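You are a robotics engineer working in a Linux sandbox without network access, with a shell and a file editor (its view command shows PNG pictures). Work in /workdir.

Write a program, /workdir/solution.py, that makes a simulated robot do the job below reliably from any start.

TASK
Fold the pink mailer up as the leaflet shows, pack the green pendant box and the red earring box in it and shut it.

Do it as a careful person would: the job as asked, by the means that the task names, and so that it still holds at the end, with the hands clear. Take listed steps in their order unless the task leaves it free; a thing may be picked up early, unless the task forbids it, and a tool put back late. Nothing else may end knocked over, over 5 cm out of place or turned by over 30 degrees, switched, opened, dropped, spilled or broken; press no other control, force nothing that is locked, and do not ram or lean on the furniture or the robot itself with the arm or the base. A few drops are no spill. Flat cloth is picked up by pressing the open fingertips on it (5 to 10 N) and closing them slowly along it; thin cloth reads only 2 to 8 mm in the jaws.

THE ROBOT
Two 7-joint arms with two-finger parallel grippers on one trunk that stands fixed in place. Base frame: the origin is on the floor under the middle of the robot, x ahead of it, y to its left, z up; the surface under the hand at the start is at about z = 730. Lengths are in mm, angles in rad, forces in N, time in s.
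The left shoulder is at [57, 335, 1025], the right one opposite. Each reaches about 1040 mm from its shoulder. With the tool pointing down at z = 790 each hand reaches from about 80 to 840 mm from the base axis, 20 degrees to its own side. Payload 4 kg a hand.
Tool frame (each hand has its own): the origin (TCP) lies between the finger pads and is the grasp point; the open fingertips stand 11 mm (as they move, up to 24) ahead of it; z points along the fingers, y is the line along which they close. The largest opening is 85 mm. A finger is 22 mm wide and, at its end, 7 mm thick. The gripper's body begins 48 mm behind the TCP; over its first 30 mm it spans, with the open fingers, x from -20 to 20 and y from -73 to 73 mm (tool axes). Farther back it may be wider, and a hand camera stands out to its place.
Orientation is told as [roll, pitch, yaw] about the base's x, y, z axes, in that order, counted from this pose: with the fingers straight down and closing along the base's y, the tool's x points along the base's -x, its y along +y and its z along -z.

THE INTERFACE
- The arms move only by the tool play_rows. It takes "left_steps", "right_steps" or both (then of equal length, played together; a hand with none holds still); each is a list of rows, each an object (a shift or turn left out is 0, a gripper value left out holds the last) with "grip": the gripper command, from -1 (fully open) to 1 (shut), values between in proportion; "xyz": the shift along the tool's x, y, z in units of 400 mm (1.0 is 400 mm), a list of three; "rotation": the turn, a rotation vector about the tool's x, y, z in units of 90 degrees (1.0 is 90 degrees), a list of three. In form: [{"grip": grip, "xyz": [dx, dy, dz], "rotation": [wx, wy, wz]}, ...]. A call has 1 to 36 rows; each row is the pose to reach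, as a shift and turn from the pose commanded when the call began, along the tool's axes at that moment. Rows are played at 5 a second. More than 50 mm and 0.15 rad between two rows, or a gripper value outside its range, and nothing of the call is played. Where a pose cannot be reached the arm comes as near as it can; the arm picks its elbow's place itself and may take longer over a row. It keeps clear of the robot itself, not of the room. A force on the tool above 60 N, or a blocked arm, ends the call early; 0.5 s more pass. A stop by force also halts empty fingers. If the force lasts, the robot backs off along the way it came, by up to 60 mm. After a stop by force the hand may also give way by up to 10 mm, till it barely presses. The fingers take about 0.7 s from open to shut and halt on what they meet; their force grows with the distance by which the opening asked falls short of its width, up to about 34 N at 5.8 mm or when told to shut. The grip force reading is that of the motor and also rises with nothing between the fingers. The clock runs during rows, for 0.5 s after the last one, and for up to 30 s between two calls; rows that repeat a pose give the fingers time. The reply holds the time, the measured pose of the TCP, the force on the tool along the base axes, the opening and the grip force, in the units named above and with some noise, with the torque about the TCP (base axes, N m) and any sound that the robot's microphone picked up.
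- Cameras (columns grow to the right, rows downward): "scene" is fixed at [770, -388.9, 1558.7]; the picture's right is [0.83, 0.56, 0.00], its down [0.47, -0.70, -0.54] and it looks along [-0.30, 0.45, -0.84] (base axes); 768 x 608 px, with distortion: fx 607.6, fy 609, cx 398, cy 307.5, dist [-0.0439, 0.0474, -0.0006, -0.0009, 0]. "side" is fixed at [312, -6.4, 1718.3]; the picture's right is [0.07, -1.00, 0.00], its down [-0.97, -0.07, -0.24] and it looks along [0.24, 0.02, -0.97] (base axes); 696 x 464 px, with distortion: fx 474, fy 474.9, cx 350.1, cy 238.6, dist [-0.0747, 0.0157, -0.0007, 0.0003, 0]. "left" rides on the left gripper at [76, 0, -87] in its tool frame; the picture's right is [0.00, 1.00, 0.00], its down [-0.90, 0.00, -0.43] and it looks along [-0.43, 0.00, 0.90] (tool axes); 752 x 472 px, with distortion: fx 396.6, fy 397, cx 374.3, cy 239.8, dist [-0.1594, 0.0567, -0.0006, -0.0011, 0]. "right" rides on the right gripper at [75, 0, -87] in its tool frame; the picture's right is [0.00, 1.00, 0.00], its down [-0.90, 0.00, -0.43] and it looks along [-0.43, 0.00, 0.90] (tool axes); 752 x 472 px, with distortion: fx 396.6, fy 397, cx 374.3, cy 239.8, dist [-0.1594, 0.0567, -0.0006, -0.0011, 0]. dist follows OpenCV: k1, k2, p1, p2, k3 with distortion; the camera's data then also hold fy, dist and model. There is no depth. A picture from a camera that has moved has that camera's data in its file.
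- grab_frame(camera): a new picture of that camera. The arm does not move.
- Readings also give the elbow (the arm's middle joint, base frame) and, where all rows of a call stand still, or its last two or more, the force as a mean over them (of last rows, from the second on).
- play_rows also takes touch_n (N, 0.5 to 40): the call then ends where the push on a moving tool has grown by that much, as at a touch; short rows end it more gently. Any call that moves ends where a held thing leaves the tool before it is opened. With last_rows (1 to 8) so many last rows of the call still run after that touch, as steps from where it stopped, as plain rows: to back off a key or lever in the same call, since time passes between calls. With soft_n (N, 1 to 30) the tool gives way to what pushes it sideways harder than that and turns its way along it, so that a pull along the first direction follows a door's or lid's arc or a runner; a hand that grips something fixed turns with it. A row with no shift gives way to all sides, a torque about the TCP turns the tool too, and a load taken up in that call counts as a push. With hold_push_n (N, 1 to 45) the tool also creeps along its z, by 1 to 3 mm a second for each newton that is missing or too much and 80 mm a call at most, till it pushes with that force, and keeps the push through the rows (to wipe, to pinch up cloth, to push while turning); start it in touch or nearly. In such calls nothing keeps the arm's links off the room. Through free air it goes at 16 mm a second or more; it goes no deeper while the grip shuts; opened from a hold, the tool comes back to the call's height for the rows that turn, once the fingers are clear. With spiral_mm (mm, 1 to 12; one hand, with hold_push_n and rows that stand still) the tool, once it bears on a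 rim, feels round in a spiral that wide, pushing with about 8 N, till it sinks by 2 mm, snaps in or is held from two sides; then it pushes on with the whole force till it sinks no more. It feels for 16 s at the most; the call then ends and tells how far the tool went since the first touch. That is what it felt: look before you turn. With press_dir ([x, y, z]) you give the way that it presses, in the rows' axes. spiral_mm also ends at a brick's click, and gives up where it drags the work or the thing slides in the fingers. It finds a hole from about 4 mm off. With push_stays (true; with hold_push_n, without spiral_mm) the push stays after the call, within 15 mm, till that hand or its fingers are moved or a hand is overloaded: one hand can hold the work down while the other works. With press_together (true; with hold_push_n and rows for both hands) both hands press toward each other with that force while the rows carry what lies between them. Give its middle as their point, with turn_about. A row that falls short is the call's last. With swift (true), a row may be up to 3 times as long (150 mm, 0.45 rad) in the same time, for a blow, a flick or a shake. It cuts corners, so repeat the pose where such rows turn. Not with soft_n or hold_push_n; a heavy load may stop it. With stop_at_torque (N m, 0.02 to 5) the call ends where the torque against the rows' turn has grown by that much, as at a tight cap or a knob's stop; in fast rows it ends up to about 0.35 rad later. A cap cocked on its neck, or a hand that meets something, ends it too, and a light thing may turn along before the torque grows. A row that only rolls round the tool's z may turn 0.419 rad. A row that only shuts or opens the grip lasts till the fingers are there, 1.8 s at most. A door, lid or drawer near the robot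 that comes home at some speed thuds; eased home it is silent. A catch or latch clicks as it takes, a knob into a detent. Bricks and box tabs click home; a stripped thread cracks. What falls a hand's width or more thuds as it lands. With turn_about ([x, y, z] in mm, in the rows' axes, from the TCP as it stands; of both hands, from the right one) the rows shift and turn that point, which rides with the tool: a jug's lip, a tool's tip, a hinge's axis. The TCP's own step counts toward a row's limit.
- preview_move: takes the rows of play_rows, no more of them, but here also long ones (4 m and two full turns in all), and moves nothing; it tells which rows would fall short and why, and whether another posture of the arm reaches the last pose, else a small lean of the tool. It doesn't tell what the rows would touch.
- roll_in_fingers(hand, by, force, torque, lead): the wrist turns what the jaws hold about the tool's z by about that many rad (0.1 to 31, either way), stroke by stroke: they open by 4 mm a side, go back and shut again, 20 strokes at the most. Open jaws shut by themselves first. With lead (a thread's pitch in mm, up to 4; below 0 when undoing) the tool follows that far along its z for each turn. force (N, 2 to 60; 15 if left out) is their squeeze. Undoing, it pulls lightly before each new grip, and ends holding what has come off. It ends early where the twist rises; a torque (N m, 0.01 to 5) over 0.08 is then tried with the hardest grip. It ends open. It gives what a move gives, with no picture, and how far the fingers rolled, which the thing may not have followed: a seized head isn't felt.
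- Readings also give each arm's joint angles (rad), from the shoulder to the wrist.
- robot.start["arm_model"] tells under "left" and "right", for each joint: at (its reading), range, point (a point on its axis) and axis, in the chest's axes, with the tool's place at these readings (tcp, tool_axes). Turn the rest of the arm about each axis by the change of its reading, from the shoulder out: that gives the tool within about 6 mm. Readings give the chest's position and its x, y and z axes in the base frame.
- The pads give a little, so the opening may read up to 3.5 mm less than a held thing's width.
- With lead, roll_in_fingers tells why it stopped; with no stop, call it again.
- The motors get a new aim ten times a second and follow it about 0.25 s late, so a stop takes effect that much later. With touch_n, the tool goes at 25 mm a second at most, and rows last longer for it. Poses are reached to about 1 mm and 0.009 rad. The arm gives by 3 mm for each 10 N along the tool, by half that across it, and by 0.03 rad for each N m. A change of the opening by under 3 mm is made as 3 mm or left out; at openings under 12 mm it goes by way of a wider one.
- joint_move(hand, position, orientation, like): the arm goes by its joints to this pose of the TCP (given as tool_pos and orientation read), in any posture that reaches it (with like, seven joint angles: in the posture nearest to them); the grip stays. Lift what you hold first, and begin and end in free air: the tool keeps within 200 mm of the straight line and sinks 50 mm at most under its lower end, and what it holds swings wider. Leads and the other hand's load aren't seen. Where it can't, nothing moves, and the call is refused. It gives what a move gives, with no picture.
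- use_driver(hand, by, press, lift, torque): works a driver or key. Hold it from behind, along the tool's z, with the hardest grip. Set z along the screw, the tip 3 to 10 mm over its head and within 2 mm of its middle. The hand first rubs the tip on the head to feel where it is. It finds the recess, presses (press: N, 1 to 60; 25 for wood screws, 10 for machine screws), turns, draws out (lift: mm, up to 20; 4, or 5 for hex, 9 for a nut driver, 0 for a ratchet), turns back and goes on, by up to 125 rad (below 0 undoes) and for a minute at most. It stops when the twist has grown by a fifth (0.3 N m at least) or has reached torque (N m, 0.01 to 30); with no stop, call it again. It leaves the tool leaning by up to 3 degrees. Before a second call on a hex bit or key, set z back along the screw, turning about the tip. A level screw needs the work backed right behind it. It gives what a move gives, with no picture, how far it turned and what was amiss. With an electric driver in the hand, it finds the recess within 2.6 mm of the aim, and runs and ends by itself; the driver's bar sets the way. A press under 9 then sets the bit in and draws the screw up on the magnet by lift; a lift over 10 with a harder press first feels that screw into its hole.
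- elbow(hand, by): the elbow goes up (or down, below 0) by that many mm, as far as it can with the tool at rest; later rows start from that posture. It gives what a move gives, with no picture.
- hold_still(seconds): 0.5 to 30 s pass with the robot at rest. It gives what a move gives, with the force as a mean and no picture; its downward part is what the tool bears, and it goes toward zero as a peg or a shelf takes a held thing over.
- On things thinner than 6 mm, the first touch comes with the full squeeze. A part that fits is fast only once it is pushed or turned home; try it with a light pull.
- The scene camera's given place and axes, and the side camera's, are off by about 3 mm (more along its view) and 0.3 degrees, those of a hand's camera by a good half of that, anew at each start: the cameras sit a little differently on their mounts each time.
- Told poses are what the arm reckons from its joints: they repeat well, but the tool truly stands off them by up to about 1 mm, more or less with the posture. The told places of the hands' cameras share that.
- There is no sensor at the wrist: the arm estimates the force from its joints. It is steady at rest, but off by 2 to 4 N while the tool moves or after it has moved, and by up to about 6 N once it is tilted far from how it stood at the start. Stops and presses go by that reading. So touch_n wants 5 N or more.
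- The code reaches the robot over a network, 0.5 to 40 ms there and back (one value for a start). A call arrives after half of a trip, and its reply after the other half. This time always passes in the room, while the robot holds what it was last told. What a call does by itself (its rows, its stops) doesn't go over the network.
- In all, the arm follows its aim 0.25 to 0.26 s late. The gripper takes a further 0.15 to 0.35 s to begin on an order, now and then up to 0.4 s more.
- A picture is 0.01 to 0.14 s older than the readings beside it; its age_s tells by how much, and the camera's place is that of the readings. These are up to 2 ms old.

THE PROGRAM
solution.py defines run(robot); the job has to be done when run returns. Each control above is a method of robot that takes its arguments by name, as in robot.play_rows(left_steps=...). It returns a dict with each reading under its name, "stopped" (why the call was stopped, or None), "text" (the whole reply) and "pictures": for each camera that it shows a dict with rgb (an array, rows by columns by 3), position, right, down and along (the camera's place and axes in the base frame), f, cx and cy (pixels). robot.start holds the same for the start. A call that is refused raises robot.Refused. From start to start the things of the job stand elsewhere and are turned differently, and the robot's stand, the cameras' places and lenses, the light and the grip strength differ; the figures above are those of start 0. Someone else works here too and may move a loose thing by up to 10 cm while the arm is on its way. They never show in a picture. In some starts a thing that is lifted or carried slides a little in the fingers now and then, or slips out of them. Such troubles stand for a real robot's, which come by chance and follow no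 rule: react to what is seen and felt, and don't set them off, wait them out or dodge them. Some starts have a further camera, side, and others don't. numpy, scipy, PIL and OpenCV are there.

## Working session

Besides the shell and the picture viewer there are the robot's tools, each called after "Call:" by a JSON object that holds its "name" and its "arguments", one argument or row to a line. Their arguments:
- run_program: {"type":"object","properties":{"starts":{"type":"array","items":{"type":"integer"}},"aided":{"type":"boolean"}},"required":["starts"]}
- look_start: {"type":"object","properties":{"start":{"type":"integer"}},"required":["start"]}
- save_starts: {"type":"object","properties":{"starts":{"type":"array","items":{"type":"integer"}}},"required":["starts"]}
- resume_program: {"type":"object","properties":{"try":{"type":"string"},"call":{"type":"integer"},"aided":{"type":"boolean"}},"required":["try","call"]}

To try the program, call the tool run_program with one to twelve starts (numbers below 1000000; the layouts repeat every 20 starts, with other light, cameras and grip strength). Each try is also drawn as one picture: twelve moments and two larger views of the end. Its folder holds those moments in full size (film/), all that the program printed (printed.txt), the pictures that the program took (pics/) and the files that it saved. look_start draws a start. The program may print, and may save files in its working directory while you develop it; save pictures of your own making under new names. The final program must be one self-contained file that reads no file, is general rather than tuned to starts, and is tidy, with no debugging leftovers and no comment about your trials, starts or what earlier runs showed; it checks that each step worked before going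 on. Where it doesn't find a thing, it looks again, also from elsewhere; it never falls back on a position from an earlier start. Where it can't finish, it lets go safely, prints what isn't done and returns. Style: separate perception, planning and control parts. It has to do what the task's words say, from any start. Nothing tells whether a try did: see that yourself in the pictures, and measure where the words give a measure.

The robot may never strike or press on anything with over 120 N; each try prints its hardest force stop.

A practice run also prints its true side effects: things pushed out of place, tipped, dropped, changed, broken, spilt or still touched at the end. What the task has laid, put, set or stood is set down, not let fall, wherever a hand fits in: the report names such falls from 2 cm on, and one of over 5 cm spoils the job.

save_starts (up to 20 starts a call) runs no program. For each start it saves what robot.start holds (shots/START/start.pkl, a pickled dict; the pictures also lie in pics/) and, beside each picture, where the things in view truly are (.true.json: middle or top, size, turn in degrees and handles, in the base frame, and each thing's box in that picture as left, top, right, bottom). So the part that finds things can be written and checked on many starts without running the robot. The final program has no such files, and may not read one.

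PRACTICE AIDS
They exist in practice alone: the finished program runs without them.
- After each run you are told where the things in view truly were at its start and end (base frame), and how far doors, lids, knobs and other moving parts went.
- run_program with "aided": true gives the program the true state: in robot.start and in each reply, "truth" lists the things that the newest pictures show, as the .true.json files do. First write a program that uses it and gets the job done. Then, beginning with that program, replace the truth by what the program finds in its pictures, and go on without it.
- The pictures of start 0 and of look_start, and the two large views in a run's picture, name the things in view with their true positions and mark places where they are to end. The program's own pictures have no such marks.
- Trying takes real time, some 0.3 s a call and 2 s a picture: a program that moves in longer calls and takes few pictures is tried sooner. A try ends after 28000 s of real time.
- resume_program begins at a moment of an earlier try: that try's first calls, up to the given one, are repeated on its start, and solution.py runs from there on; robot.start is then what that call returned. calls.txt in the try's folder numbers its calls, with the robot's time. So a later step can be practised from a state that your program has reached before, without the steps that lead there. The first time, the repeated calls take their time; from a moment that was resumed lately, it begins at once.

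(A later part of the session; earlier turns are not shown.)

```bash
cd /workdir/dev; ls; wc -l a_head.py p_see.py p_eyes.py b_pose.py c_plan.py d_ctl.py e_steps.py; cat mkd.sh; diff /tmp/p_see_old.py p_see.py
```

```text
a_head.py
ana.py
b_pose.py
c1.py
c10.py
c2.py
c3.py
c4.py
c5.py
c6.py
c7.py
c8.py
c9.py
c_plan.py
cam.py
d_ctl.py
dev_job.py
dev_log.py
dev_truth.py
dry.py
dry.sh
e1.py
e2.py
e3.py
e4.py
e5.py
e6.py
e_steps.py
ev.py
evs.py
fitc.py
geo.py
k1.py
layouts.pkl
lg.sh
lib0.py
light.py
mk.sh
mkd.sh
model.py
old
p_eyes.py
p_see.py
replica.py
s1.py
s2.py
s3.py
shirts.pkl
sim.py
sm.sh
t1.py
t10.py
t2.py
t3.py
t4.py
t5.py
t6.py
t7.py
t8.py
t9.py
v1.py
x1.py
x2.py
x3.py
   75 a_head.py
  284 p_see.py
   88 p_eyes.py
   99 b_pose.py
  337 c_plan.py
  188 d_ctl.py
  607 e_steps.py
 1678 total
#!/bin/bash
cd /workdir/dev; ./mk.sh a_head.py p_see.py p_eyes.py b_pose.py c_plan.py d_ctl.py e_steps.py "$@"
155a156
>         overexposed = ramp(red, 250, 254) * ramp(red - green, 12, 26) * ramp(magenta, -0.01, 0.02)
157c158
<             ("pink", ramp(magenta, 0.0, 0.11) * ramp(warm, -0.02, 0.04)),
---
>             ("pink", np.maximum(ramp(magenta, 0.0, 0.11) * ramp(warm, -0.02, 0.04), overexposed)),
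```

```bash
cd /workdir/dev; cat a_head.py p_see.py
```

```text
"""Folds a card mailer, packs two small boxes into it and shuts it.

Lengths are in mm, angles in degrees, forces in N. All work is done in the bench frame: x to the robot's
right, y away from it, z up from the table. The mailer's own frame has the same axes when it lies square
with its lid away from the robot, and its origin under the middle of its floor. A thing's state is a dict
of its place (x, y, yaw) and of how far each of its panels is folded.
"""
import re
from collections import defaultdict, namedtuple
from contextlib import suppress
from functools import partial

import cv2
import numpy as np
from scipy import ndimage
from scipy.spatial.transform import Rotation

TABLE_HEIGHT = 730.0
TO_BENCH = np.array([[0.0, -1.0, 0.0], [1.0, 0.0, 0.0], [0.0, 0.0, 1.0]])
LEFT, RIGHT = "left", "right"
OTHER = {LEFT: RIGHT, RIGHT: LEFT}
SIGN = {LEFT: -1, RIGHT: 1}
PLACE = ("x", "y", "yaw")


class Mishap(Exception):
    """Something that spoils one go at a step, which can then be begun anew."""


class Trouble(Exception):
    """Something that keeps the job from going on."""


def vec(*values):
    return np.array(values, float)


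def cos(degrees):
    return np.cos(np.radians(degrees))


def sin(degrees):
    return np.sin(np.radians(degrees))


def unit(vectors):
    return vectors / np.maximum(np.linalg.norm(vectors, axis=-1, keepdims=True), 1e-9)


def turn(axis, degrees):
    """The rotation by so many degrees about a unit axis."""
    x, y, z = axis
    cross = np.array([[0.0, -z, y], [z, 0.0, -x], [-y, x, 0.0]])
    return np.eye(3) + sin(degrees) * cross + (1 - cos(degrees)) * cross @ cross


def spin(degrees):
    return turn((0, 0, 1), degrees)


def from_base(point):
    return TO_BENCH @ np.asarray(point, float) - vec(0, 0, TABLE_HEIGHT)


def to_base(point):
    return TO_BENCH.T @ (point + vec(0, 0, TABLE_HEIGHT))


def state_at(place, angles=()):
    return defaultdict(float, {**dict(angles), **dict(zip(PLACE, place))})


def place_of(state):
    return vec(*(state[name] for name in PLACE))


# ---------------------------------------------------------------- perception: the shapes of the things

CARD = 2.6


class Shape:
    """A thing of flat panels, each given as name: (parent, point on its hinge, hinge axis, outline) in the
    plane in which they all lie when unfolded. The first panel lies level at the given height."""

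    def __init__(self, panels, colour, thickness=0.0, height=0.0, spacing=6.0):
        self.panels, self.colour, self.thickness, self.height = panels, colour, thickness, height
        outlines = [np.array(panel[3], float) for panel in panels.values()]
        self.corner = np.floor(np.vstack(outlines).min(axis=0)) - 4
        columns, rows = (np.vstack(outlines).max(axis=0) + 5 - self.corner).astype(int) * 2
        self.chart = np.full((rows, columns), -1, np.int16)
        for index, outline in enumerate(outlines):
            cv2.fillPoly(self.chart, [np.round((outline - self.corner) * 2).astype(np.int32)], index)
        rim = []
        for index, outline in enumerate(outlines):
            sense = np.sign(cv2.contourArea(outline.astype(np.float32), oriented=True))
            for start, end in zip(outline, np.roll(outline, -1, axis=0)):
                count, (x, y) = int(np.linalg.norm(end - start) / spacing + 0.4), sense * unit(end - start)
                rim += [(*start + (end - start) * (step + 0.5) / count, 0, y, -x, 0, index) for step in range(count)]
        rim = np.array(rim)
        self.rim, self.outward, self.owner = rim[:, :3], rim[:, 3:6], rim[:, 6].astype(int)
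        self.cut = self.panel_at(self.rim + 1.2 * self.outward) < 0

    def panel_at(self, points):
        """The number of the panel under each point of the unfolded plane, or -1."""
        cell = np.clip(np.round((points[..., :2] - self.corner) * 2), 0, np.array(self.chart.shape[::-1]) - 1).astype(int)
        return self.chart[cell[..., 1], cell[..., 0]]

    def frames(self, state):
        """The rotations and shifts that take each panel's middle plane to where it is."""
        frames = {}
        for name, (parent, point, axis, _) in self.panels.items():
            if parent is None:
                frames[name] = spin(state["yaw"]), vec(state["x"], state["y"], self.height + self.thickness / 2)
            else:
                (axes, shift), fold, point = frames[parent], turn((*axis, 0), state[name]), vec(*point, 0)
                frames[name] = axes @ fold, axes @ (point - fold @ point) + shift
        return tuple(np.array(part) for part in zip(*frames.values()))

    def skin(self, state, spacing):
        """Points spread evenly over all panels."""
        rows, columns = np.mgrid[spacing:self.chart.shape[0]:2 * spacing, spacing:self.chart.shape[1]:2 * spacing]
        owner = self.chart[rows, columns]
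        flat = np.dstack([columns / 2 + self.corner[0], rows / 2 + self.corner[1], 0 * rows])[owner >= 0]
        return carried(self.frames(state), owner[owner >= 0], flat)

    def crossings(self, frames, eye, points):
        """For each panel and point, at what share of the way from the eye to the point the line of sight
        meets that panel; inf where it passes it by."""
        axes, shifts = frames
        start = np.einsum("pi,pij->pj", eye - shifts, axes)[:, None]
        way = (points - eye) @ axes
        share = -start[..., 2] / np.where(np.abs(way[..., 2]) < 1e-6, 1e-6, way[..., 2])
        met = self.panel_at(start + share[..., None] * way) == np.arange(len(axes))[:, None]
        return np.where(met & (share > 0), share, np.inf)

    def outline(self, frames, eye):
        """The rim points at which the thing's colour ends, as seen from the eye: their panels, where they
        lie on the unfolded face that is turned to the eye, and which way the colour ends in the room."""
        axes = frames[0][self.owner]
        sight = unit(carried(frames, self.owner, self.rim) - eye)
        facing = -np.sum(sight * axes[:, :, 2], axis=1)
        flat = self.rim + np.sign(facing)[:, None] * vec(0, 0, self.thickness / 2)
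        points, outward = carried(frames, self.owner, flat), np.einsum("nij,nj->ni", axes, self.outward)
        across = unit(np.cross(np.cross(axes[:, :, 2], outward), sight))
        across *= np.sign(np.sum(across * outward, axis=1))[:, None]
        others = np.arange(len(frames[0]))[:, None] != self.owner
        inside, outside = (np.where(others, self.crossings(frames, eye, points + step * across), np.inf).min(axis=0)
                           for step in (-3, 3.5))
        cut_shows = self.cut & (np.sum(outward * sight, axis=1) < -0.55) & (outside > 1.01)
        usable = (inside > 0.995) & (np.abs(facing) > 0.17) & (np.isinf(outside) | cut_shows)
        return self.owner[usable], flat[usable], across[usable]


def carried(frames, owner, flat):
    return np.einsum("nij,nj->ni", frames[0][owner], flat) + frames[1][owner]


def mailer_shape():
    def whole(half):
        return half + [(-x, y) for x, y in reversed(half) if x]

    panels = {
        "floor": (None, None, None, whole([(83, -54), (83, 54)])),
        "front wall": ("floor", (0, -54), (-1, 0), whole([(0, -108), (7, -111), (10, -118), (80, -118), (80, -54)])),
        "back wall": ("floor", (0, 54), (1, 0), whole([(80, 54), (80, 119)])),
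        "lid": ("back wall", (0, 119), (1, 0), whole([(71.5, 119), (71.5, 223.6)])),
        "flap": ("lid", (0, 223.6), (1, 0), whole([(66.5, 223.6), (66.5, 261), (64, 271), (57, 278), (47, 280.5)]))}
    right_half = {
        "front ear": ("front wall", [(80, -57), (80, -116), (105, -115), (128, -101), (128, -61), (124, -57)]),
        "back ear": ("back wall", [(80, 57), (124, 57), (128, 61), (128, 102), (105, 116), (80, 117)]),
        "outer wall": ("floor", [(83, -55), (148.2, -55), (148.2, 55), (83, 55)]),
        "strip": ("outer wall", [(148.2, -51), (155, -51), (155, 51), (148.2, 51)]),
        "inner wall": ("strip", [(155, -51), (218.5, -48), (218.5, 48), (155, 51)]),
        "wing": ("lid", [(71.5, 121.5), (84, 123), (95, 128), (105, 136), (115, 147), (126.5, 165), (126.5, 196), (71.5, 217)])}
    for side, sign in SIGN.items():
        for name, (parent, outline) in right_half.items():
            outline = [(sign * x, y) for x, y in outline]
            panels[f"{side} {name}"] = (parent if parent in panels else f"{side} {parent}", outline[0], (0, -sign), outline)
    return Shape(panels, "pink", CARD)


class Box(Shape):
    """A shut box: its top, with four sides folded down from it. Its colour ends a little short of its edges."""

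    def __init__(self, name, colour, size):
        self.name, self.width, self.length, height = name, *size[:2], size[2] - 1
        corners = [vec(self.width - 2, self.length - 2) * corner / 2 for corner in ((-1, -1), (1, -1), (1, 1), (-1, 1))]
        panels = {"top": (None, None, None, corners)}
        for index, (start, end) in enumerate(zip(corners, corners[1:] + corners[:1])):
            down = unit(start + end) * height
            panels[f"side {index}"] = ("top", start, unit(end - start), [start, end, end + down, start + down])
        super().__init__(panels, colour, height=height, spacing=4.0)
        self.cut[:] = False

    def state(self, place):
        return state_at(place, {name: 90.0 for name in self.panels})

    def probes(self):
        """Points of the foot and the top, which show its colour, and around it, which do not, with their weights."""
        rim, outward, up = self.rim[self.owner == 0], self.outward[self.owner == 0], vec(0, 0, self.height)
        points = np.vstack([rim * 0.9, rim * 0.9 + up, rim * 0.45 + up, rim + 16 * outward + up])
        return points, np.repeat([0.25, 0.4, 0.35, -1.0], len(rim)) / len(rim)


MAILER = mailer_shape()
GREEN_BOX = Box("green pendant box", "green", (50.0, 72.0, 20.0))
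RED_BOX = Box("red earring box", "red", (46.0, 46.0, 22.0))


# ---------------------------------------------------------------- perception: pictures and fits

def ramp(values, low, high):
    return np.clip((values - low) / (high - low), 0, 1)


class Picture:
    """A camera's picture as maps of how well each pixel shows each colour, and the way from room to pixel."""

    def __init__(self, camera, data):
        self.camera, self.eye = camera, from_base(data["position"])
        self.axes = TO_BENCH @ np.column_stack([data["right"], data["down"], data["along"]])
        self.focal, self.centre = vec(data["f"], data.get("fy", data["f"])), vec(data["cx"], data["cy"])
        self.distortion = data.get("dist", [0.0] * 5)
        red, green, blue = np.moveaxis(cv2.GaussianBlur(data["rgb"].astype(np.float32), (0, 0), 0.7), -1, 0)
        total = red + green + blue + 30
        magenta, warm = (red + blue - 2 * green) / total, (red - blue) / total
        brightness = total / np.percentile(total[::4, ::4], 80)
        black = (brightness < 0.3) & (np.abs(magenta) < 0.07) & (np.abs(warm) < 0.12)
        fingers = ndimage.maximum_filter(ndimage.minimum_filter(black, 7), 13)
        overexposed = ramp(red, 250, 254) * ramp(red - green, 12, 26) * ramp(magenta, -0.01, 0.02)
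        self.maps = {name: np.where(fingers, np.nan, values).astype(np.float32) for name, values in (
            ("pink", np.maximum(ramp(magenta, 0.0, 0.11) * ramp(warm, -0.02, 0.04), overexposed)),
            ("red", ramp(magenta, 0.16, 0.23) * ramp(warm, 0.1, 0.18)),
            ("green", ramp(-magenta, 0.05, 0.17) * ramp(warm, -0.14, -0.1)))}
        coloured = (np.abs(magenta + 0.02) > 0.075) | (np.abs(warm - 0.04) > 0.16)
        self.maps["not table"] = (coloured | (brightness < np.interp(warm, (0.08, 0.14), (0.33, 0.7)))).astype(np.float32)

    def pixels(self, points, offsets):
        """Where points show, given the cameras' offsets from their told places (shift and small turn)."""
        offset = offsets[self.camera]
        local = (points - self.eye) @ self.axes
        local = local + offset[:3] + np.cross(np.radians(offset[3:]), local)
        depth = np.maximum(local[..., 2], 1e-3)
        x, y = local[..., 0] / depth, local[..., 1] / depth
        k1, k2, p1, p2, k3 = self.distortion
        square = np.minimum(x * x + y * y, 2.0)
        bend = 1 + square * (k1 + square * (k2 + square * k3))
        return np.stack([x * bend + 2 * p1 * x * y + p2 * (square + 2 * x * x),
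                         y * bend + 2 * p2 * x * y + p1 * (square + 2 * y * y)], axis=-1) * self.focal + self.centre

    def read(self, colour, pixels):
        """The colour's map at a table of pixels; nan where nothing is known."""
        pixels = np.clip(pixels, -9, 9999).astype(np.float32)
        return cv2.remap(self.maps[colour], pixels[..., 0], pixels[..., 1], cv2.INTER_LINEAR, borderValue=np.nan)


class Edges:
    """Where a shape's colour ends in a picture, within so many pixels of where its state says it should."""

    def __init__(self, shape, frames, picture, offsets, within):
        self.picture = picture
        owner, flat, across = shape.outline(frames, picture.eye)
        points = carried(frames, owner, flat)
        pixels = picture.pixels(points, offsets)
        normals = unit(picture.pixels(points + across, offsets) - pixels)
        steps = np.arange(-within - 3, within + 4)
        lines = pixels[:, None] + steps[:, None] * normals[:, None]
        values = picture.read(shape.colour, lines) if len(lines) else np.zeros((0, len(steps)))
        known = np.isfinite(values[:, within:within + 7]).all(axis=1)
        drops = np.nan_to_num(values[:, :-4] + values[:, 1:-3] - values[:, 3:-1] - values[:, 4:]) / 2
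        best = 1 + np.argmax((drops * np.exp(-(steps[2:-2] / (within + 1)) ** 2))[:, 1:-1], axis=1)
        before, peak, after = (np.take_along_axis(drops, best[:, None] + step, axis=1)[:, 0] for step in (-1, 0, 1))
        shift = steps[2:-2][best] + np.clip((after - before) / np.maximum(4 * peak - 2 * (before + after), 1e-3), -1, 1)
        self.owner, self.flat, self.normals = owner[known], flat[known], normals[known]
        self.found, self.strength = (pixels + shift[:, None] * normals)[known], ramp(peak, 0.12, 0.4)[known]

    def misses(self, frames, offsets):
        pixels = self.picture.pixels(carried(frames, self.owner, self.flat), offsets)
        return np.sum((pixels - self.found) * self.normals, axis=1)


class Fit:
    """Brings a shape's state into line with pictures."""

    def __init__(self, shape, state, pictures, offsets):
        self.shape, self.state, self.pictures, self.offsets = shape, state.copy(), pictures, offsets.copy()

    def edges(self, within):
        frames = self.shape.frames(self.state)
        return [Edges(self.shape, frames, picture, self.offsets, within) for picture in self.pictures]

    def strengths(self, within=2):
        """How clearly each point of the outline is seen within so many pixels of where it should be."""
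        return np.concatenate([edges.strength for edges in self.edges(within)])

    def support(self, within=2):
        strengths = self.strengths(within)
        return strengths.sum() / (len(strengths) + 2)

    def search(self, points, weights, centre, reach, yaws, cell):
        """Takes the place near the centre at which the weighted points show the colour best; gives how well."""
        count, margin = int(reach / cell), int(np.linalg.norm(points[:, :2], axis=1).max() / cell) + 2
        steps, size = np.arange(-count - margin, count + margin + 1) * cell, 2 * count + 1
        x, y = np.meshgrid(centre[0] + steps, centre[1] + steps)
        levels, layers = np.round(points[:, 2] / 21) * 21, {}
        for level in set(levels):
            grid = np.dstack([x, y, np.full_like(x, level)])
            seen = np.array([picture.read(self.shape.colour, picture.pixels(grid, self.offsets)) for picture in self.pictures])
            mean = (np.nansum(seen, axis=0) + 0.03) / (np.isfinite(seen).sum(axis=0) + 0.1)
            layers[level] = ndimage.grey_closing(mean.astype(np.float32), int(16 / cell))
        best = -np.inf
        for yaw in yaws:
            cells = np.round((points @ spin(yaw).T)[:, :2] / cell).astype(int) + margin
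            score = sum(np.float32(weight) * layers[level][row:row + size, column:column + size]
                        for (column, row), level, weight in zip(cells, levels, weights))
            if score.max() > best:
                row, column = np.unravel_index(score.argmax(), score.shape)
                best = score.max()
                self.state.update(x=x[0, column + margin], y=y[row + margin, 0], yaw=float(yaw))
        return best

    def scan(self, hinge, angles):
        """Takes the fold of a hinge at which most of the outline is seen; in doubt, the nearest one."""
        def score(angle):
            self.state[hinge] = angle
            return np.sum(self.strengths(3) - 0.45) - 0.02 * abs(angle - expected)

        expected = self.state[hinge]
        self.state[hinge] = float(max(angles, key=score))

    def refine(self, freedom=(), cameras=(), widths=(12, 7, 4, 3)):
        """Shifts the place, the hinges that are given some freedom and these cameras' offsets till the
        outline lies on the edges."""
        names = {"x": 15, "y": 15, "yaw": 8, **dict(freedom)}
        spread = np.concatenate([list(names.values()), *[[1.0, 1.0, 1.3, 0.1, 0.1, 0.1]] * len(cameras)])
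        first = np.concatenate([[self.state[name] for name in names], *[self.offsets[camera] for camera in cameras]])

        def misses(shares, found):
            values = first + shares * spread
            self.state.update(zip(names, values))
            self.offsets.update(zip(cameras, values[len(names):].reshape(-1, 6)))
            frames = self.shape.frames(self.state)
            return np.concatenate([edges.misses(frames, self.offsets) for edges in found])

        shares = np.zeros(len(spread))
        for within in widths:
            found = self.edges(within)
            strength = np.concatenate([edges.strength for edges in found])
            miss = misses(shares, found)
            slopes = np.column_stack([(misses(shares + step, found) - miss) / 0.01 for step in 0.01 * np.eye(len(shares))])
            change = np.zeros(len(shares))
            for scale in (within / 2, within / 3, within / 3):
                weights = strength / (1 + ((miss + slopes @ change) / scale) ** 2) ** 2 / 8
                change = -np.linalg.solve(slopes.T * weights @ slopes + np.eye(len(shares)), slopes.T @ (weights * miss) + shares)
            shares = shares + change
            misses(shares, found)
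        return self
```

```bash
cd /workdir/dev; cat p_eyes.py b_pose.py c_plan.py
```

```text
SIGHTED = 0.55
CELL = 6.0
MAP_X, MAP_Y = np.meshgrid(np.arange(-620, 520, CELL), np.arange(140, 920, CELL))


class Eyes:
    """Takes pictures and finds the mailer, the boxes and the free table in them."""

    def __init__(self, robot):
        self.robot = robot
        self.fixed = [camera for camera in robot.start["pictures"] if camera not in SIGN]
        self.offsets = defaultdict(lambda: np.zeros(6))

    def first_pictures(self):
        return [Picture(camera, data) for camera, data in self.robot.start["pictures"].items()]

    def take(self, *cameras):
        return [Picture(camera, self.robot.grab_frame(camera=camera)["pictures"][camera]) for camera in cameras]

    def search_mailer(self, state, pictures, reach, turning):
        """The state moved to where the pictures show most of the mailer's colour."""
        fit, points = Fit(MAILER, state, pictures, self.offsets), MAILER.skin(state_at((0, 0, 0), state), 20)
        yaws = state["yaw"] + np.arange(-turning, turning, 5)
        fit.search(points, np.full(len(points), 1 / len(points)), place_of(state), reach, yaws, 7)
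        return fit.state

    def calibrate(self, blank, pictures):
        """Learns the hand cameras' offsets from several views of the flat blank; gives its state, or None
        if the views disagree."""
        fit = Fit(MAILER, blank, pictures, self.offsets).refine().refine(cameras=list(SIGN), widths=(6, 3, 3))
        if min(Fit(MAILER, fit.state, [picture], fit.offsets).support() for picture in pictures) < SIGHTED:
            return None
        self.offsets = fit.offsets
        return fit.state

    def follow_mailer(self, state, pictures, hinges, locked):
        """The mailer's state, starting from the expected one. These hinges may have any fold up to the one
        given for each, and the locked ones have just the one given. None if the mailer isn't seen."""
        freedom = {name: 15 if name in hinges else 4 for name in list(MAILER.panels)[1:] if name in hinges or name not in locked}

        def settled(first):
            fit = Fit(MAILER, first, pictures, self.offsets).refine({name: min(5, size) for name, size in freedom.items()})
            for hinge, most in hinges.items():
                fit.scan(hinge, np.arange(most, -34, -4))
            fit.refine(freedom, widths=(6, 4, 3))
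            fit.state.update({hinge: min(fit.state[hinge], most) for hinge, most in hinges.items()})
            return fit

        fit = settled(state_at(place_of(state), {**state, **locked}))
        if fit.support() < 0.7:
            fit = max(fit, settled(self.search_mailer(fit.state, pictures, 150, 45)), key=Fit.support)
        return fit.state if fit.support() > SIGHTED else None

    def has_moved(self, state, pictures):
        """Whether close views, which may show little of the mailer, speak against this state."""
        fit = Fit(MAILER, state, pictures, self.offsets)
        if len(fit.strengths()) < 25:
            return False
        before = fit.support()
        after = fit.refine({name: 3 for name in list(MAILER.panels)[1:]}, widths=(24, 12, 6, 4)).support()
        shifted = (np.abs(place_of(fit.state) - place_of(state)) > (6, 6, 3.5)).any()
        return max(before, after) < 0.45 or shifted and after > before

    def find_box(self, box, pictures, centre, reach):
        """The box's place, or None. Only the hands' pictures tell it exactly. At the centre, where it is
        expected, the box may be half hidden."""
        fit = Fit(box, box.state((0, 0, 0)), pictures, self.offsets)
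        likeness = fit.search(*box.probes(), centre, reach, range(-90, 90, 10), 4)
        rough, fit.pictures = place_of(fit.state), [picture for picture in pictures if picture.camera in SIGN]
        distance = min(np.linalg.norm(picture.eye[:2] - rough[:2]) / 2 + picture.eye[2] for picture in fit.pictures)
        fit.refine(widths=(int(4500 / distance), int(2200 / distance), 7, 5))
        if likeness * fit.support(4) > (0.15 if np.linalg.norm((place_of(fit.state) - centre)[:2]) < 18 else 0.3):
            return place_of(fit.state)
        return rough if likeness > 0.55 and len(fit.pictures) < len(pictures) else None

    def clutter(self, pictures, blank, boxes):
        """A map of the bench: 1 where most pictures show something else than bare table, the blank or a
        box, a little where none shows anything."""
        points = np.dstack([MAP_X, MAP_Y, 0 * MAP_X])
        seen = np.array([picture.read("not table", picture.pixels(points, self.offsets)) for picture in pictures])
        views = np.isfinite(seen).sum(axis=0)
        clutter = np.where(views, np.nansum(seen, axis=0) > 0.55 * views, 0.1)
        covered = MAILER.panel_at((points - vec(blank["x"], blank["y"], 0)) @ spin(blank["yaw"])) >= 0
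        for x, y, _ in boxes:
            covered |= np.hypot(MAP_X - x, MAP_Y - y) < 50
        clutter = np.where(ndimage.binary_dilation(covered, iterations=2), 0, clutter)
        return ndimage.grey_closing(ndimage.grey_opening(clutter, 3), 7)

# ---------------------------------------------------------------- planning: hand poses and reach

DOWN = np.array([[0.0, -1.0, 0.0], [-1.0, 0.0, 0.0], [0.0, 0.0, -1.0]])
FULL_OPENING = 85.0
MIDDLE_TWIST = 137.0
SHOULDER = {LEFT: vec(-335, 57, 295), RIGHT: vec(335, 57, 295)}


def tip_reach(opening):
    """How far the fingertips stand ahead of the TCP."""
    return np.sqrt(57.15 ** 2 - (opening / 2 - 5.7) ** 2) - 32.9


def leaning(lean):
    size = np.hypot(*lean)
    return turn((-lean[1] / size, lean[0] / size, 0), size) if size > 1e-6 else np.eye(3)


class Pose:
    """A hand's pose, told by the point between its fingertips.

    twist: the turn about the fingers; at 0 they close along x and the camera is on the robot's side.
    lean: the way (x, y) in which the hand's body leans from upright, as long as the angle.
    opening: the gap between the fingers; with squeeze they are told to shut on a thing that wide.
    """

    def __init__(self, tip, twist, lean=(0, 0), opening=0.0, squeeze=False):
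        self.tip, self.twist, self.lean = vec(*tip), float(twist), vec(*lean)
        self.opening, self.squeeze = float(opening), squeeze

    @property
    def axes(self):
        return leaning(self.lean) @ spin(self.twist) @ DOWN

    @property
    def tcp(self):
        return self.tip - self.axes[:, 2] * tip_reach(self.opening)

    def but(self, **changes):
        return Pose(**{**vars(self), **changes})

    def turned_to(self, axes):
        body = -axes[:, 2]
        lean = unit(body[:2]) * np.degrees(np.arctan2(np.hypot(*body[:2]), body[2]))
        upright = leaning(lean).T @ axes @ DOWN.T
        twist = np.degrees(np.arctan2(upright[1, 0], upright[0, 0]))
        return self.but(twist=nearest_turn(twist, self.twist), lean=lean)

    def swung(self, degrees):
        """Turned about the line along which the fingers close."""
        return self.turned_to(self.axes @ turn((0, 1, 0), degrees))

    def shifted(self, x=0.0, y=0.0, z=0.0):
        return self.but(tip=self.tip + vec(x, y, z))

    def at_height(self, z):
        return self.but(tip=(*self.tip[:2], z))

    def backed(self, distance):
        return self.but(tip=self.tip - distance * self.axes[:, 2])

    def mirrored(self, sign):
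        """The right hand's pose as it is for sign 1, the left hand's counterpart for sign -1."""
        return self.but(tip=self.tip * (sign, 1, 1), twist=self.twist * sign, lean=self.lean * (sign, 1))

    def toward(self, other, share):
        def mix(name):
            return getattr(self, name) * (1 - share) + getattr(other, name) * share
        return Pose(mix("tip"), mix("twist"), mix("lean"), mix("opening"), other.squeeze)


def nearest_turn(angle, middle):
    return (angle - middle + 180) % 360 - 180 + middle


def in_range(hand, twist):
    """The same twist within the turns that this hand's wrist can make."""
    return nearest_turn(twist, -MIDDLE_TWIST * SIGN[hand])


def placed(hand, pose, place):
    """A pose in the frame of a thing at the place (x, y, yaw) as that hand's pose in the bench frame."""
    x, y, yaw = place
    turned = spin(yaw)
    return pose.but(tip=turned @ pose.tip + vec(x, y, 0), twist=in_range(hand, pose.twist + yaw),
                    lean=turned[:2, :2] @ pose.lean)


def reach_margin(hand, pose):
    """How far the pose is from where the arm is stretched or doubled up, or the hand meets the robot's stand."""
    distance = np.linalg.norm(pose.tcp - 310 * pose.axes[:, 2] - SHOULDER[hand])
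    return min(distance - 240, 735 - distance, (pose.tcp - 110 * pose.axes[:, 2])[1] - 185)


def easiest(options, poses_of):
    """The first option for which all (hand, pose) are well within reach, or else the one nearest to that."""
    return max(options, key=lambda option: min(35, *(reach_margin(hand, pose) for hand, pose in poses_of(option))))


# ---------------------------------------------------------------- planning: where to work

BLANK_ROOM = ((-220, 220, -55, 55), (-128, 128, -85, 205), (-68, 68, 0, 280))
FLAT_ROOM = ((-240, 240, 0, 70), (-130, 130, 0, 260))
FOLDING_ROOM = ((-255, 255, -32, 90), (-130, 130, 0, 200))
HANDS_ROOM = ((-262, 262, -85, 60), (-190, 190, 0, 100), (-150, 150, 0, 190))
BOX_ROOM = ((-50, 50, -45, 45),)


def within(rooms, x, y, margin=0.0):
    """Whether (x, y) lies in one of the rooms, each a place and rectangles (left, right, near, far) about it."""
    inside = False
    for (middle_x, middle_y, yaw), rectangles in rooms:
        across, along = np.tensordot(spin(-yaw)[:2, :2], [x - middle_x, y - middle_y], 1)
        for left, right, near, far in rectangles:
            inside = inside | (left - margin < across) & (across < right + margin) & (near - margin < along) & (along < far + margin)
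    return inside


def free_place(clutter, room, cost):
    """The cheapest place on the map that has the room free around it, and some more if it can be had."""
    x, y = np.meshgrid(*[np.arange(-55, 56) * CELL] * 2)
    weights = sum(weight * within([((0, 0, 0), room)], x, y, margin) for margin, weight in ((0, 1), (15, 0.3), (30, 0.1), (55, 0.02)))
    overlap = cv2.filter2D(clutter, -1, weights)
    best = np.argmin(cost + 12 * overlap)
    return vec(MAP_X.flat[best], MAP_Y.flat[best], 0)


def work_places(clutter):
    """Where the blank is to lie while its lid is still flat, and where it is folded after that."""
    cramped = np.maximum(385 - np.hypot(MAP_X - SHOULDER[LEFT][0], MAP_Y - SHOULDER[LEFT][1]), 0)
    folding = free_place(clutter, FOLDING_ROOM, np.hypot(MAP_X + 30, MAP_Y - 414 + 0.05 * MAP_X) + 3 * cramped)
    return free_place(clutter, FLAT_ROOM, np.hypot(MAP_X - folding[0], MAP_Y - 380)), folding


def rooms_needed(mailer, flat_place, folding_place):
    """The parts of the table that the mailer and the hands will still take up."""
    rooms = [(folding_place, HANDS_ROOM)]
    if mailer["back wall"] < 45:
        rooms += [(place, BLANK_ROOM) for place in np.linspace(place_of(mailer), flat_place, 6)]
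    return rooms


def parking_place(clutter, rooms, place, others):
    """A free place for a box, to the right of the mailer and not far behind it."""
    x, y, _ = rooms[0][0]
    barred = within(rooms, MAP_X, MAP_Y, 65) | within([(other, BOX_ROOM) for other in others], MAP_X, MAP_Y, 40)
    barred |= (MAP_X < x) | (np.hypot(MAP_X - SHOULDER[RIGHT][0], MAP_Y - SHOULDER[RIGHT][1]) > 690)
    return free_place(clutter, BOX_ROOM, np.hypot(MAP_X - place[0], MAP_Y - min(place[1], y + 150)) + 1000 * barred)


# ---------------------------------------------------------------- planning: the hands' ways
# They are told in the mailer's frame and for the right hand; the left one takes their mirror images.

HALF_FINGER = 11.0
WALL_HINGE, WALL = 54.0, 64.0
SIDE_HINGE, SIDE, SIDE_Y = 83.0, 65.2, -4.0
LID_HINGE, LID, WING_HINGE = vec(55.4, 66.3), 104.6, 71.5
UPRIGHT, OVERBEND = 91.5, 157.0
OVER_WALLS, CARRYING_HEIGHT, BERTH = 100.0, 54.0, 33.5


def lookout(twist=-30.0):
    """From here the hand's camera sees the whole mailer."""
    return Pose((127, -24, 292), twist, (26, -1), FULL_OPENING)


def low_lookout():
    """From here a lid that is not quite down shows over the far side's top."""
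    return Pose((200, -10, 150), -30, (55, -1), FULL_OPENING)


def aside():
    """Where a hand waits and watches while the other one works."""
    return Pose((240, -24, 270), -50, (35, -1), FULL_OPENING)


def edge_lifts(hinge, length):
    """Two ways of an upright finger's face, as (distance from the floor's middle, height). On the first it
    is pushed against the edge of a flat panel and takes it up by friction, far enough to leave it ajar.
    On the second it meets the edge from lower down and stays under it."""
    first = [(hinge + 3 + length * cos(angle), length * sin(angle)) for angle in [0] * 6 + list(range(3, 37, 3))]
    second = [(hinge + length + 8, 0), (hinge + length - 6, 0)]
    return first, second + [(hinge + (length - 6) * cos(angle), length * sin(angle) - 12) for angle in (18, 26, 34, 42)]


def on_wall(angle, radius=50.0):
    """(distance from the floor's middle, height) of a point on the outside of a wall folded that far."""
    return (WALL_HINGE + radius * cos(angle) + CARD / 2 * sin(angle),
            CARD / 2 + radius * sin(angle) - CARD / 2 * cos(angle))


def face_at(way_in, x, along, height, lean=0.0, side_lean=0.0):
    """Shut fingers outside the front (way_in 1) or the back (-1) wall, with their leading corner there."""
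    pose = Pose((x, -way_in * along, height), -180, (side_lean, -way_in * lean))
    return pose.but(tip=pose.tip - way_in * HALF_FINGER * pose.axes[:, 0])


def front_lifting_ways(side_lean):
    """The ways that take up the front wall's edge and that fold the wall."""
    first, second = ([face_at(1, -26, along, height + 7 * abs(sin(side_lean)), side_lean=side_lean) for along, height in way]
                     for way in edge_lifts(WALL_HINGE, WALL))
    away = side_lean + 12 if side_lean < 0 else max(side_lean, 12)
    push = [face_at(1, -26, 84, 36, side_lean=(side_lean + away) / 2), face_at(1, -26, 68, 44, side_lean=away)]
    fold = push + [face_at(1, -26, *on_wall(angle), side_lean=away) for angle in (90, 104, 118)]
    return first, second, fold


def blank_hold():
    return Pose((38, 32, 5), -180, (32, 6))


def front_pinch(floor, wall, swing, sunk=0.0):
    """The hand on the front wall, with the floor raised about its back edge and the wall at that angle to
    the table. It is swung toward its own side by so much."""
    hinge = vec(WALL_HINGE, CARD / 2) + (2 * WALL_HINGE - sunk) * vec(-cos(floor), sin(floor))
    y, z = hinge + 33 * vec(-cos(wall), sin(wall))
    return Pose((30, y, z), -90, (0, wall - 90), CARD, squeeze=True).swung(swing)


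def tipping_ways(swing):
    """The pinching hand's ways that tip the floor up over the held lid, that ease it back and lay it down."""
    def way(*steps):
        return [front_pinch(floor, wall, swing, sunk) for floor, wall, sunk in steps]
    over = way((15, 85, 0), (30, 92, 0), (45, 99, 0.5), (60, 106, 1), (75, 112, 1.5), (90, 116, 2), (102, 118, 2), (115, 120, 2))
    down = way(*[(floor, 110, 0) for floor in (52, 39, 26, 13, 0, 0, 0, 0, 0, 0)], (0, 96, 0), (0, 84, 0))
    return over, over[-2:3:-1] + way((66, 110, 0)), down


def lid_hold():
    return Pose((50, 190, 5), -180, (30, 4))


def side_hold():
    """Open fingertips on the flat side, outside the sweep of the ears."""
    return Pose((143, 0, 8), -270, (27, 0), 76)


def overbending_way(way_in, side_lean, last):
    """The way that folds the front (way_in 1) or the back (-1) wall far beyond upright."""
    leans = (0,) * 7 if way_in > 0 else (32, 32, 28, 20, 12, 5, 0)
    way = [face_at(way_in, -45, *on_wall(angle), lean=lean, side_lean=side_lean)
           for angle, lean in zip((52, 75, 90, 105, 120, 135, last), leans)]
    return way if way_in > 0 else way[2:]


def behind_flap(wall, side_lean):
    """The fingers behind the end of the lid's flap, which lies in line with the back wall at that angle."""
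    lean, (along, height) = np.interp(wall, (60, 96), (-10, 32)), on_wall(wall, 226)
    inward = 24 * min(sin(lean) / cos(lean), cos(wall) / sin(wall))
    return face_at(-1, -45, along - inward, height - 24, lean, side_lean)


def ways_to_walls(side_lean, back_wall):
    """The ways from above to the outside of the front wall, to behind the leaning lid, from there down to
    the back wall, and out again. The lid is set upright by its end, so that nothing catches its edge."""
    def way(way_in, *steps):
        return [face_at(way_in, -45, *step, side_lean=side_lean) for step in steps]
    arc = [behind_flap(wall, side_lean) for wall in np.linspace(back_wall - 9, 96, 7)]
    return (way(1, (120, OVER_WALLS, -10), (120, 30, -10)),
            way(-1, (-50, 255)) + [arc[0].at_height(255), arc[0]],
            arc + way(-1, (44, 110, 32)),
            way(-1, (90, 60, 28), (130, 80, 25), (165, 200, 0)) + [Pose((140, 110, 265), -180, (26, -10))])


def floor_hold_way():
    """The way of shut fingers onto the floor. They lean away from the other side and keep off the lid."""
    return [Pose((34, y, z), -270, (17, -1)) for y, z in ((-24, OVER_WALLS), (-24, 40), (-7, 4))]


def squaring_way():
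    """The way under the wing to the end of the back wall, which is pushed upright."""
    return [Pose((x, y, z), 0, (48, 14)) for x, y, z in ((155, 94, 30), (70, 94, 40), (70, 61, 40))]


def ear_way(way_in, last):
    """The way round the hinge of the front (way_in 1) or the back (-1) ear."""
    way = []
    for angle in np.linspace(-50, last, 13):
        x, y = vec(80, -56) + 33 * vec(cos(angle), sin(angle))
        x, y = vec(x, y) + np.hypot(7 * sin(angle), 12 * cos(angle)) * vec(sin(angle), -cos(angle))
        swing = np.interp(angle, (20, 150), (4, 8) if way_in > 0 else (0, 12))
        way.append(Pose((x, way_in * y, 14), 0, (48, way_in * swing)))
    return way


def side_lifting_ways():
    """The ways that take up the flat side's end, that raise the whole side and that leave it."""
    def face(x, z):
        return Pose((x + HALF_FINGER, 0, z), -90)
    first, second = ([face(*point) for point in way] for way in edge_lifts(152, 65))
    arc = [face(SIDE_HINGE + 104 * cos(angle), 104 * sin(angle)) for angle in (36, 48, 60, 72, 84, 93)]
    return first, second, [face(183, 47)] + arc, [arc[3], face(190, 100), face(204, 140).but(lean=(15, 0))]


def strip_clamp(outer, lean, opening=CARD, out=3.0, push=0.0):
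    """The hand over the narrow strip between the outer and the inner wall, with the outer one raised that far."""
    x, z = vec(SIDE_HINGE, CARD / 2) + (SIDE - push) * vec(cos(outer), sin(outer)) + out * vec(sin(lean), cos(lean))
    return Pose((x, SIDE_Y, z), 0, (lean, -2), opening, squeeze=opening == CARD)


def straddle(inner, outer):
    """The hand with its pads' ends at these two points (x, z)."""
    across = vec(*inner) - vec(*outer)
    x, z = (vec(*inner) + vec(*outer)) / 2
    return Pose((x, SIDE_Y, z), 0, (np.degrees(np.arctan2(across[1], -across[0])), -3), np.linalg.norm(across))


def rolling_way():
    """The way from outside the half-raised side until the fingers hang on both sides of it."""
    return [straddle(inner, outer) for inner, outer in (
        ((150, 88), (173, 49)), ((100, 84), (122, 44)), ((78, 92), (100, 52)), ((60, 92), (84.5, 54)),
        ((42, 78), (84.5, 46)), ((42, 52), (84.5, 36)), ((48, 36), (84.5, 30)), ((52, 22), (84.3, 22)),
        ((52, 10), (84.3, 10)))]


def side_squeeze(opening, height=10.0):
    """The hand round the rolled side, with its outer pad flat on the outer wall."""
    return Pose((84.3 - opening / 2, SIDE_Y, height), 0, (0, -3), opening, squeeze=opening < 10)


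def strip_press(height):
    """Shut fingers over the rolled side's top."""
    return Pose((77.5, SIDE_Y, height), 0, (0, -3))


def over_side():
    return Pose((175, SIDE_Y, 125), 0, (30, -3), 45)


def wall_hold():
    """The hand on the upright front wall, leaning away from the other side."""
    return Pose((36, -WALL_HINGE, 34), -270, (15, 0), CARD, squeeze=True)


def box_grip(box, lean):
    """The hand round a box, in the box's own frame."""
    return Pose((0, 0, 7), 0, (0, -lean), box.width, squeeze=True)


def box_drag(box, place):
    """Shut fingers just over a box's top, leaning toward their shoulder."""
    return Pose((*place[:2], box.height + 8), 0, (15, -25))


def grip_turn(box, place, clutter, others):
    """The yaw at which the right hand has most room to take a box."""
    def crowding(yaw):
        return taken[within([((*place[:2], yaw), ((-90, 90, -25, 25),))], MAP_X, MAP_Y)].sum() + abs(yaw) / 30

    taken = clutter + within([(other, ((-25, 25, -25, 25),)) for other in others], MAP_X, MAP_Y)
    period = 90 if box.width == box.length else 180
    return min([yaw for yaw in place[2] % period + np.arange(-360, 90, period) if -135 <= yaw < 45], key=crowding)


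def packing_way(grip, side):
    """That grip's way from beside the mailer to its floor, on the left (side -1) or the right (1). The hand
    is tilted toward the middle so that its links pass over the side wall."""
    tilt = 13
    tilted = grip.turned_to(turn((0, 1, 0), -tilt * side) @ grip.axes)
    berth = tilted.but(tip=(BERTH * side, 3, CARD + grip.opening / 2 * sin(tilt) + grip.tip[2]))
    over = berth.shifted(-17 * side, -4, 73)
    return [grip.but(tip=(235, -12, CARRYING_HEIGHT)), grip.but(tip=(150, -12, OVER_WALLS)), over.shifted(y=-10, z=12), over, berth]


def nudging_way(x, y):
    """The way of shut fingers that push a box from (x, y) on the mailer's floor to the nearer side."""
    side, start = np.copysign(1, x), abs(x) - 46
    return [Pose((side * along, y, z), 0, (13 * side, -5))
            for along, z in ((start, OVER_WALLS), (start, 12), (-6, 12), (-14, 12), (-14, OVER_WALLS))]


def along_lid(lid, distance, flap=None, beyond=0.0):
    """(y, z) on the outside of the lid, raised that far, or of the flap, folded that far."""
    point = LID_HINGE + distance * vec(-cos(lid), sin(lid))
    slope = lid if flap is None else lid - flap
    return point + beyond * vec(-cos(slope), sin(slope)) + CARD / 2 * vec(sin(slope), cos(slope))


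def lid_clamp(opening=CARD):
    """The hand on the upright lid, reaching in over the flat wing."""
    y, z = along_lid(UPRIGHT, 51) - vec(CARD / 2, 0)
    return Pose((55, y, z), -270, (48, 1), opening, squeeze=opening == CARD)


def flap_way(last):
    """The way over the top of the upright lid, folding the flap."""
    way = []
    for angle in np.linspace(-14, last, 10):
        normal = vec(sin(UPRIGHT - angle), cos(UPRIGHT - angle))
        y, z = along_lid(UPRIGHT, LID, angle, 40) + 6.8 * abs(normal[0]) * normal
        way.append(Pose((0, y, z + 4), -90, (20, 0)))
    return way


def wing_way(give, last):
    """The way round the wing's hinge. The lid gives way to the push by that much."""
    way = []
    for angle in np.linspace(-22, last, 10):
        x, y = vec(WING_HINGE, 56.8) + 38 * vec(cos(angle), -sin(angle))
        x, y = vec(x, y) + (2 + np.hypot(5 * sin(angle), 7 * cos(angle))) * vec(sin(angle), cos(angle))
        y += give * np.interp(angle, (0, 40, 80, 140), (0, -0.7, 0, 1))
        way.append(Pose((x, y, 110), -90, (62, np.interp(angle, (40, 160), (0, -22)))))
    return way


def load_hold_way():
    """The way under the flap onto the box that lies on the hand's side of the mailer."""
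    return [Pose(tip, -270, (4, lean)) for tip, lean in (
        ((150, -55, 90), 0), ((32, -50, 82), -10), ((32, -24, 74), -12), ((32, -14, 45), -12), ((32, -5, 26), -12))]


def backstop():
    """Shut fingers against the back wall."""
    return Pose((0, 66, 36), -180, (35, 28))


def lid_straddle(lid, flap, beyond=36.0):
    """The hand with its front pad's end on the flap. Once the lid is low the other one bears on it."""
    opening = 48.0
    lean = max(0.0, np.degrees(np.arcsin((beyond * sin(flap) + CARD / 2) / opening)) - lid)
    y, z = along_lid(lid, LID, flap, beyond) + opening / 2 * vec(cos(lean), sin(lean))
    return Pose((8, y, z), -270, (6, -lean), opening)


def lid_press(lid, lean, opening):
    """The hand with its back finger's end on the lid and the other finger clear of the flap."""
    y, z = along_lid(lid, 52) - opening / 2 * vec(cos(lean), sin(lean))
    return Pose((8, y, z), -270, (6, -lean), opening)


def shutting_ways(lid):
    """The ways that lower the lid from that angle, that tuck the flap in, and that press the lid home."""
    lower = [lid_straddle(angle, 80) for angle in np.linspace(lid - 1.5, min(62, lid - 2), 4)]
    tuck = [lid_straddle(*step) for step in ((52, 90), (46, 106), (40, 120), (33, 124), (26, 122), (20, 116), (14, 116, 24))]
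    return lower, tuck, [lid_press(*step) for step in ((11, 9, 62), (7, 5, 75), (2, 0, 85), (-7, -4, 85))]
```

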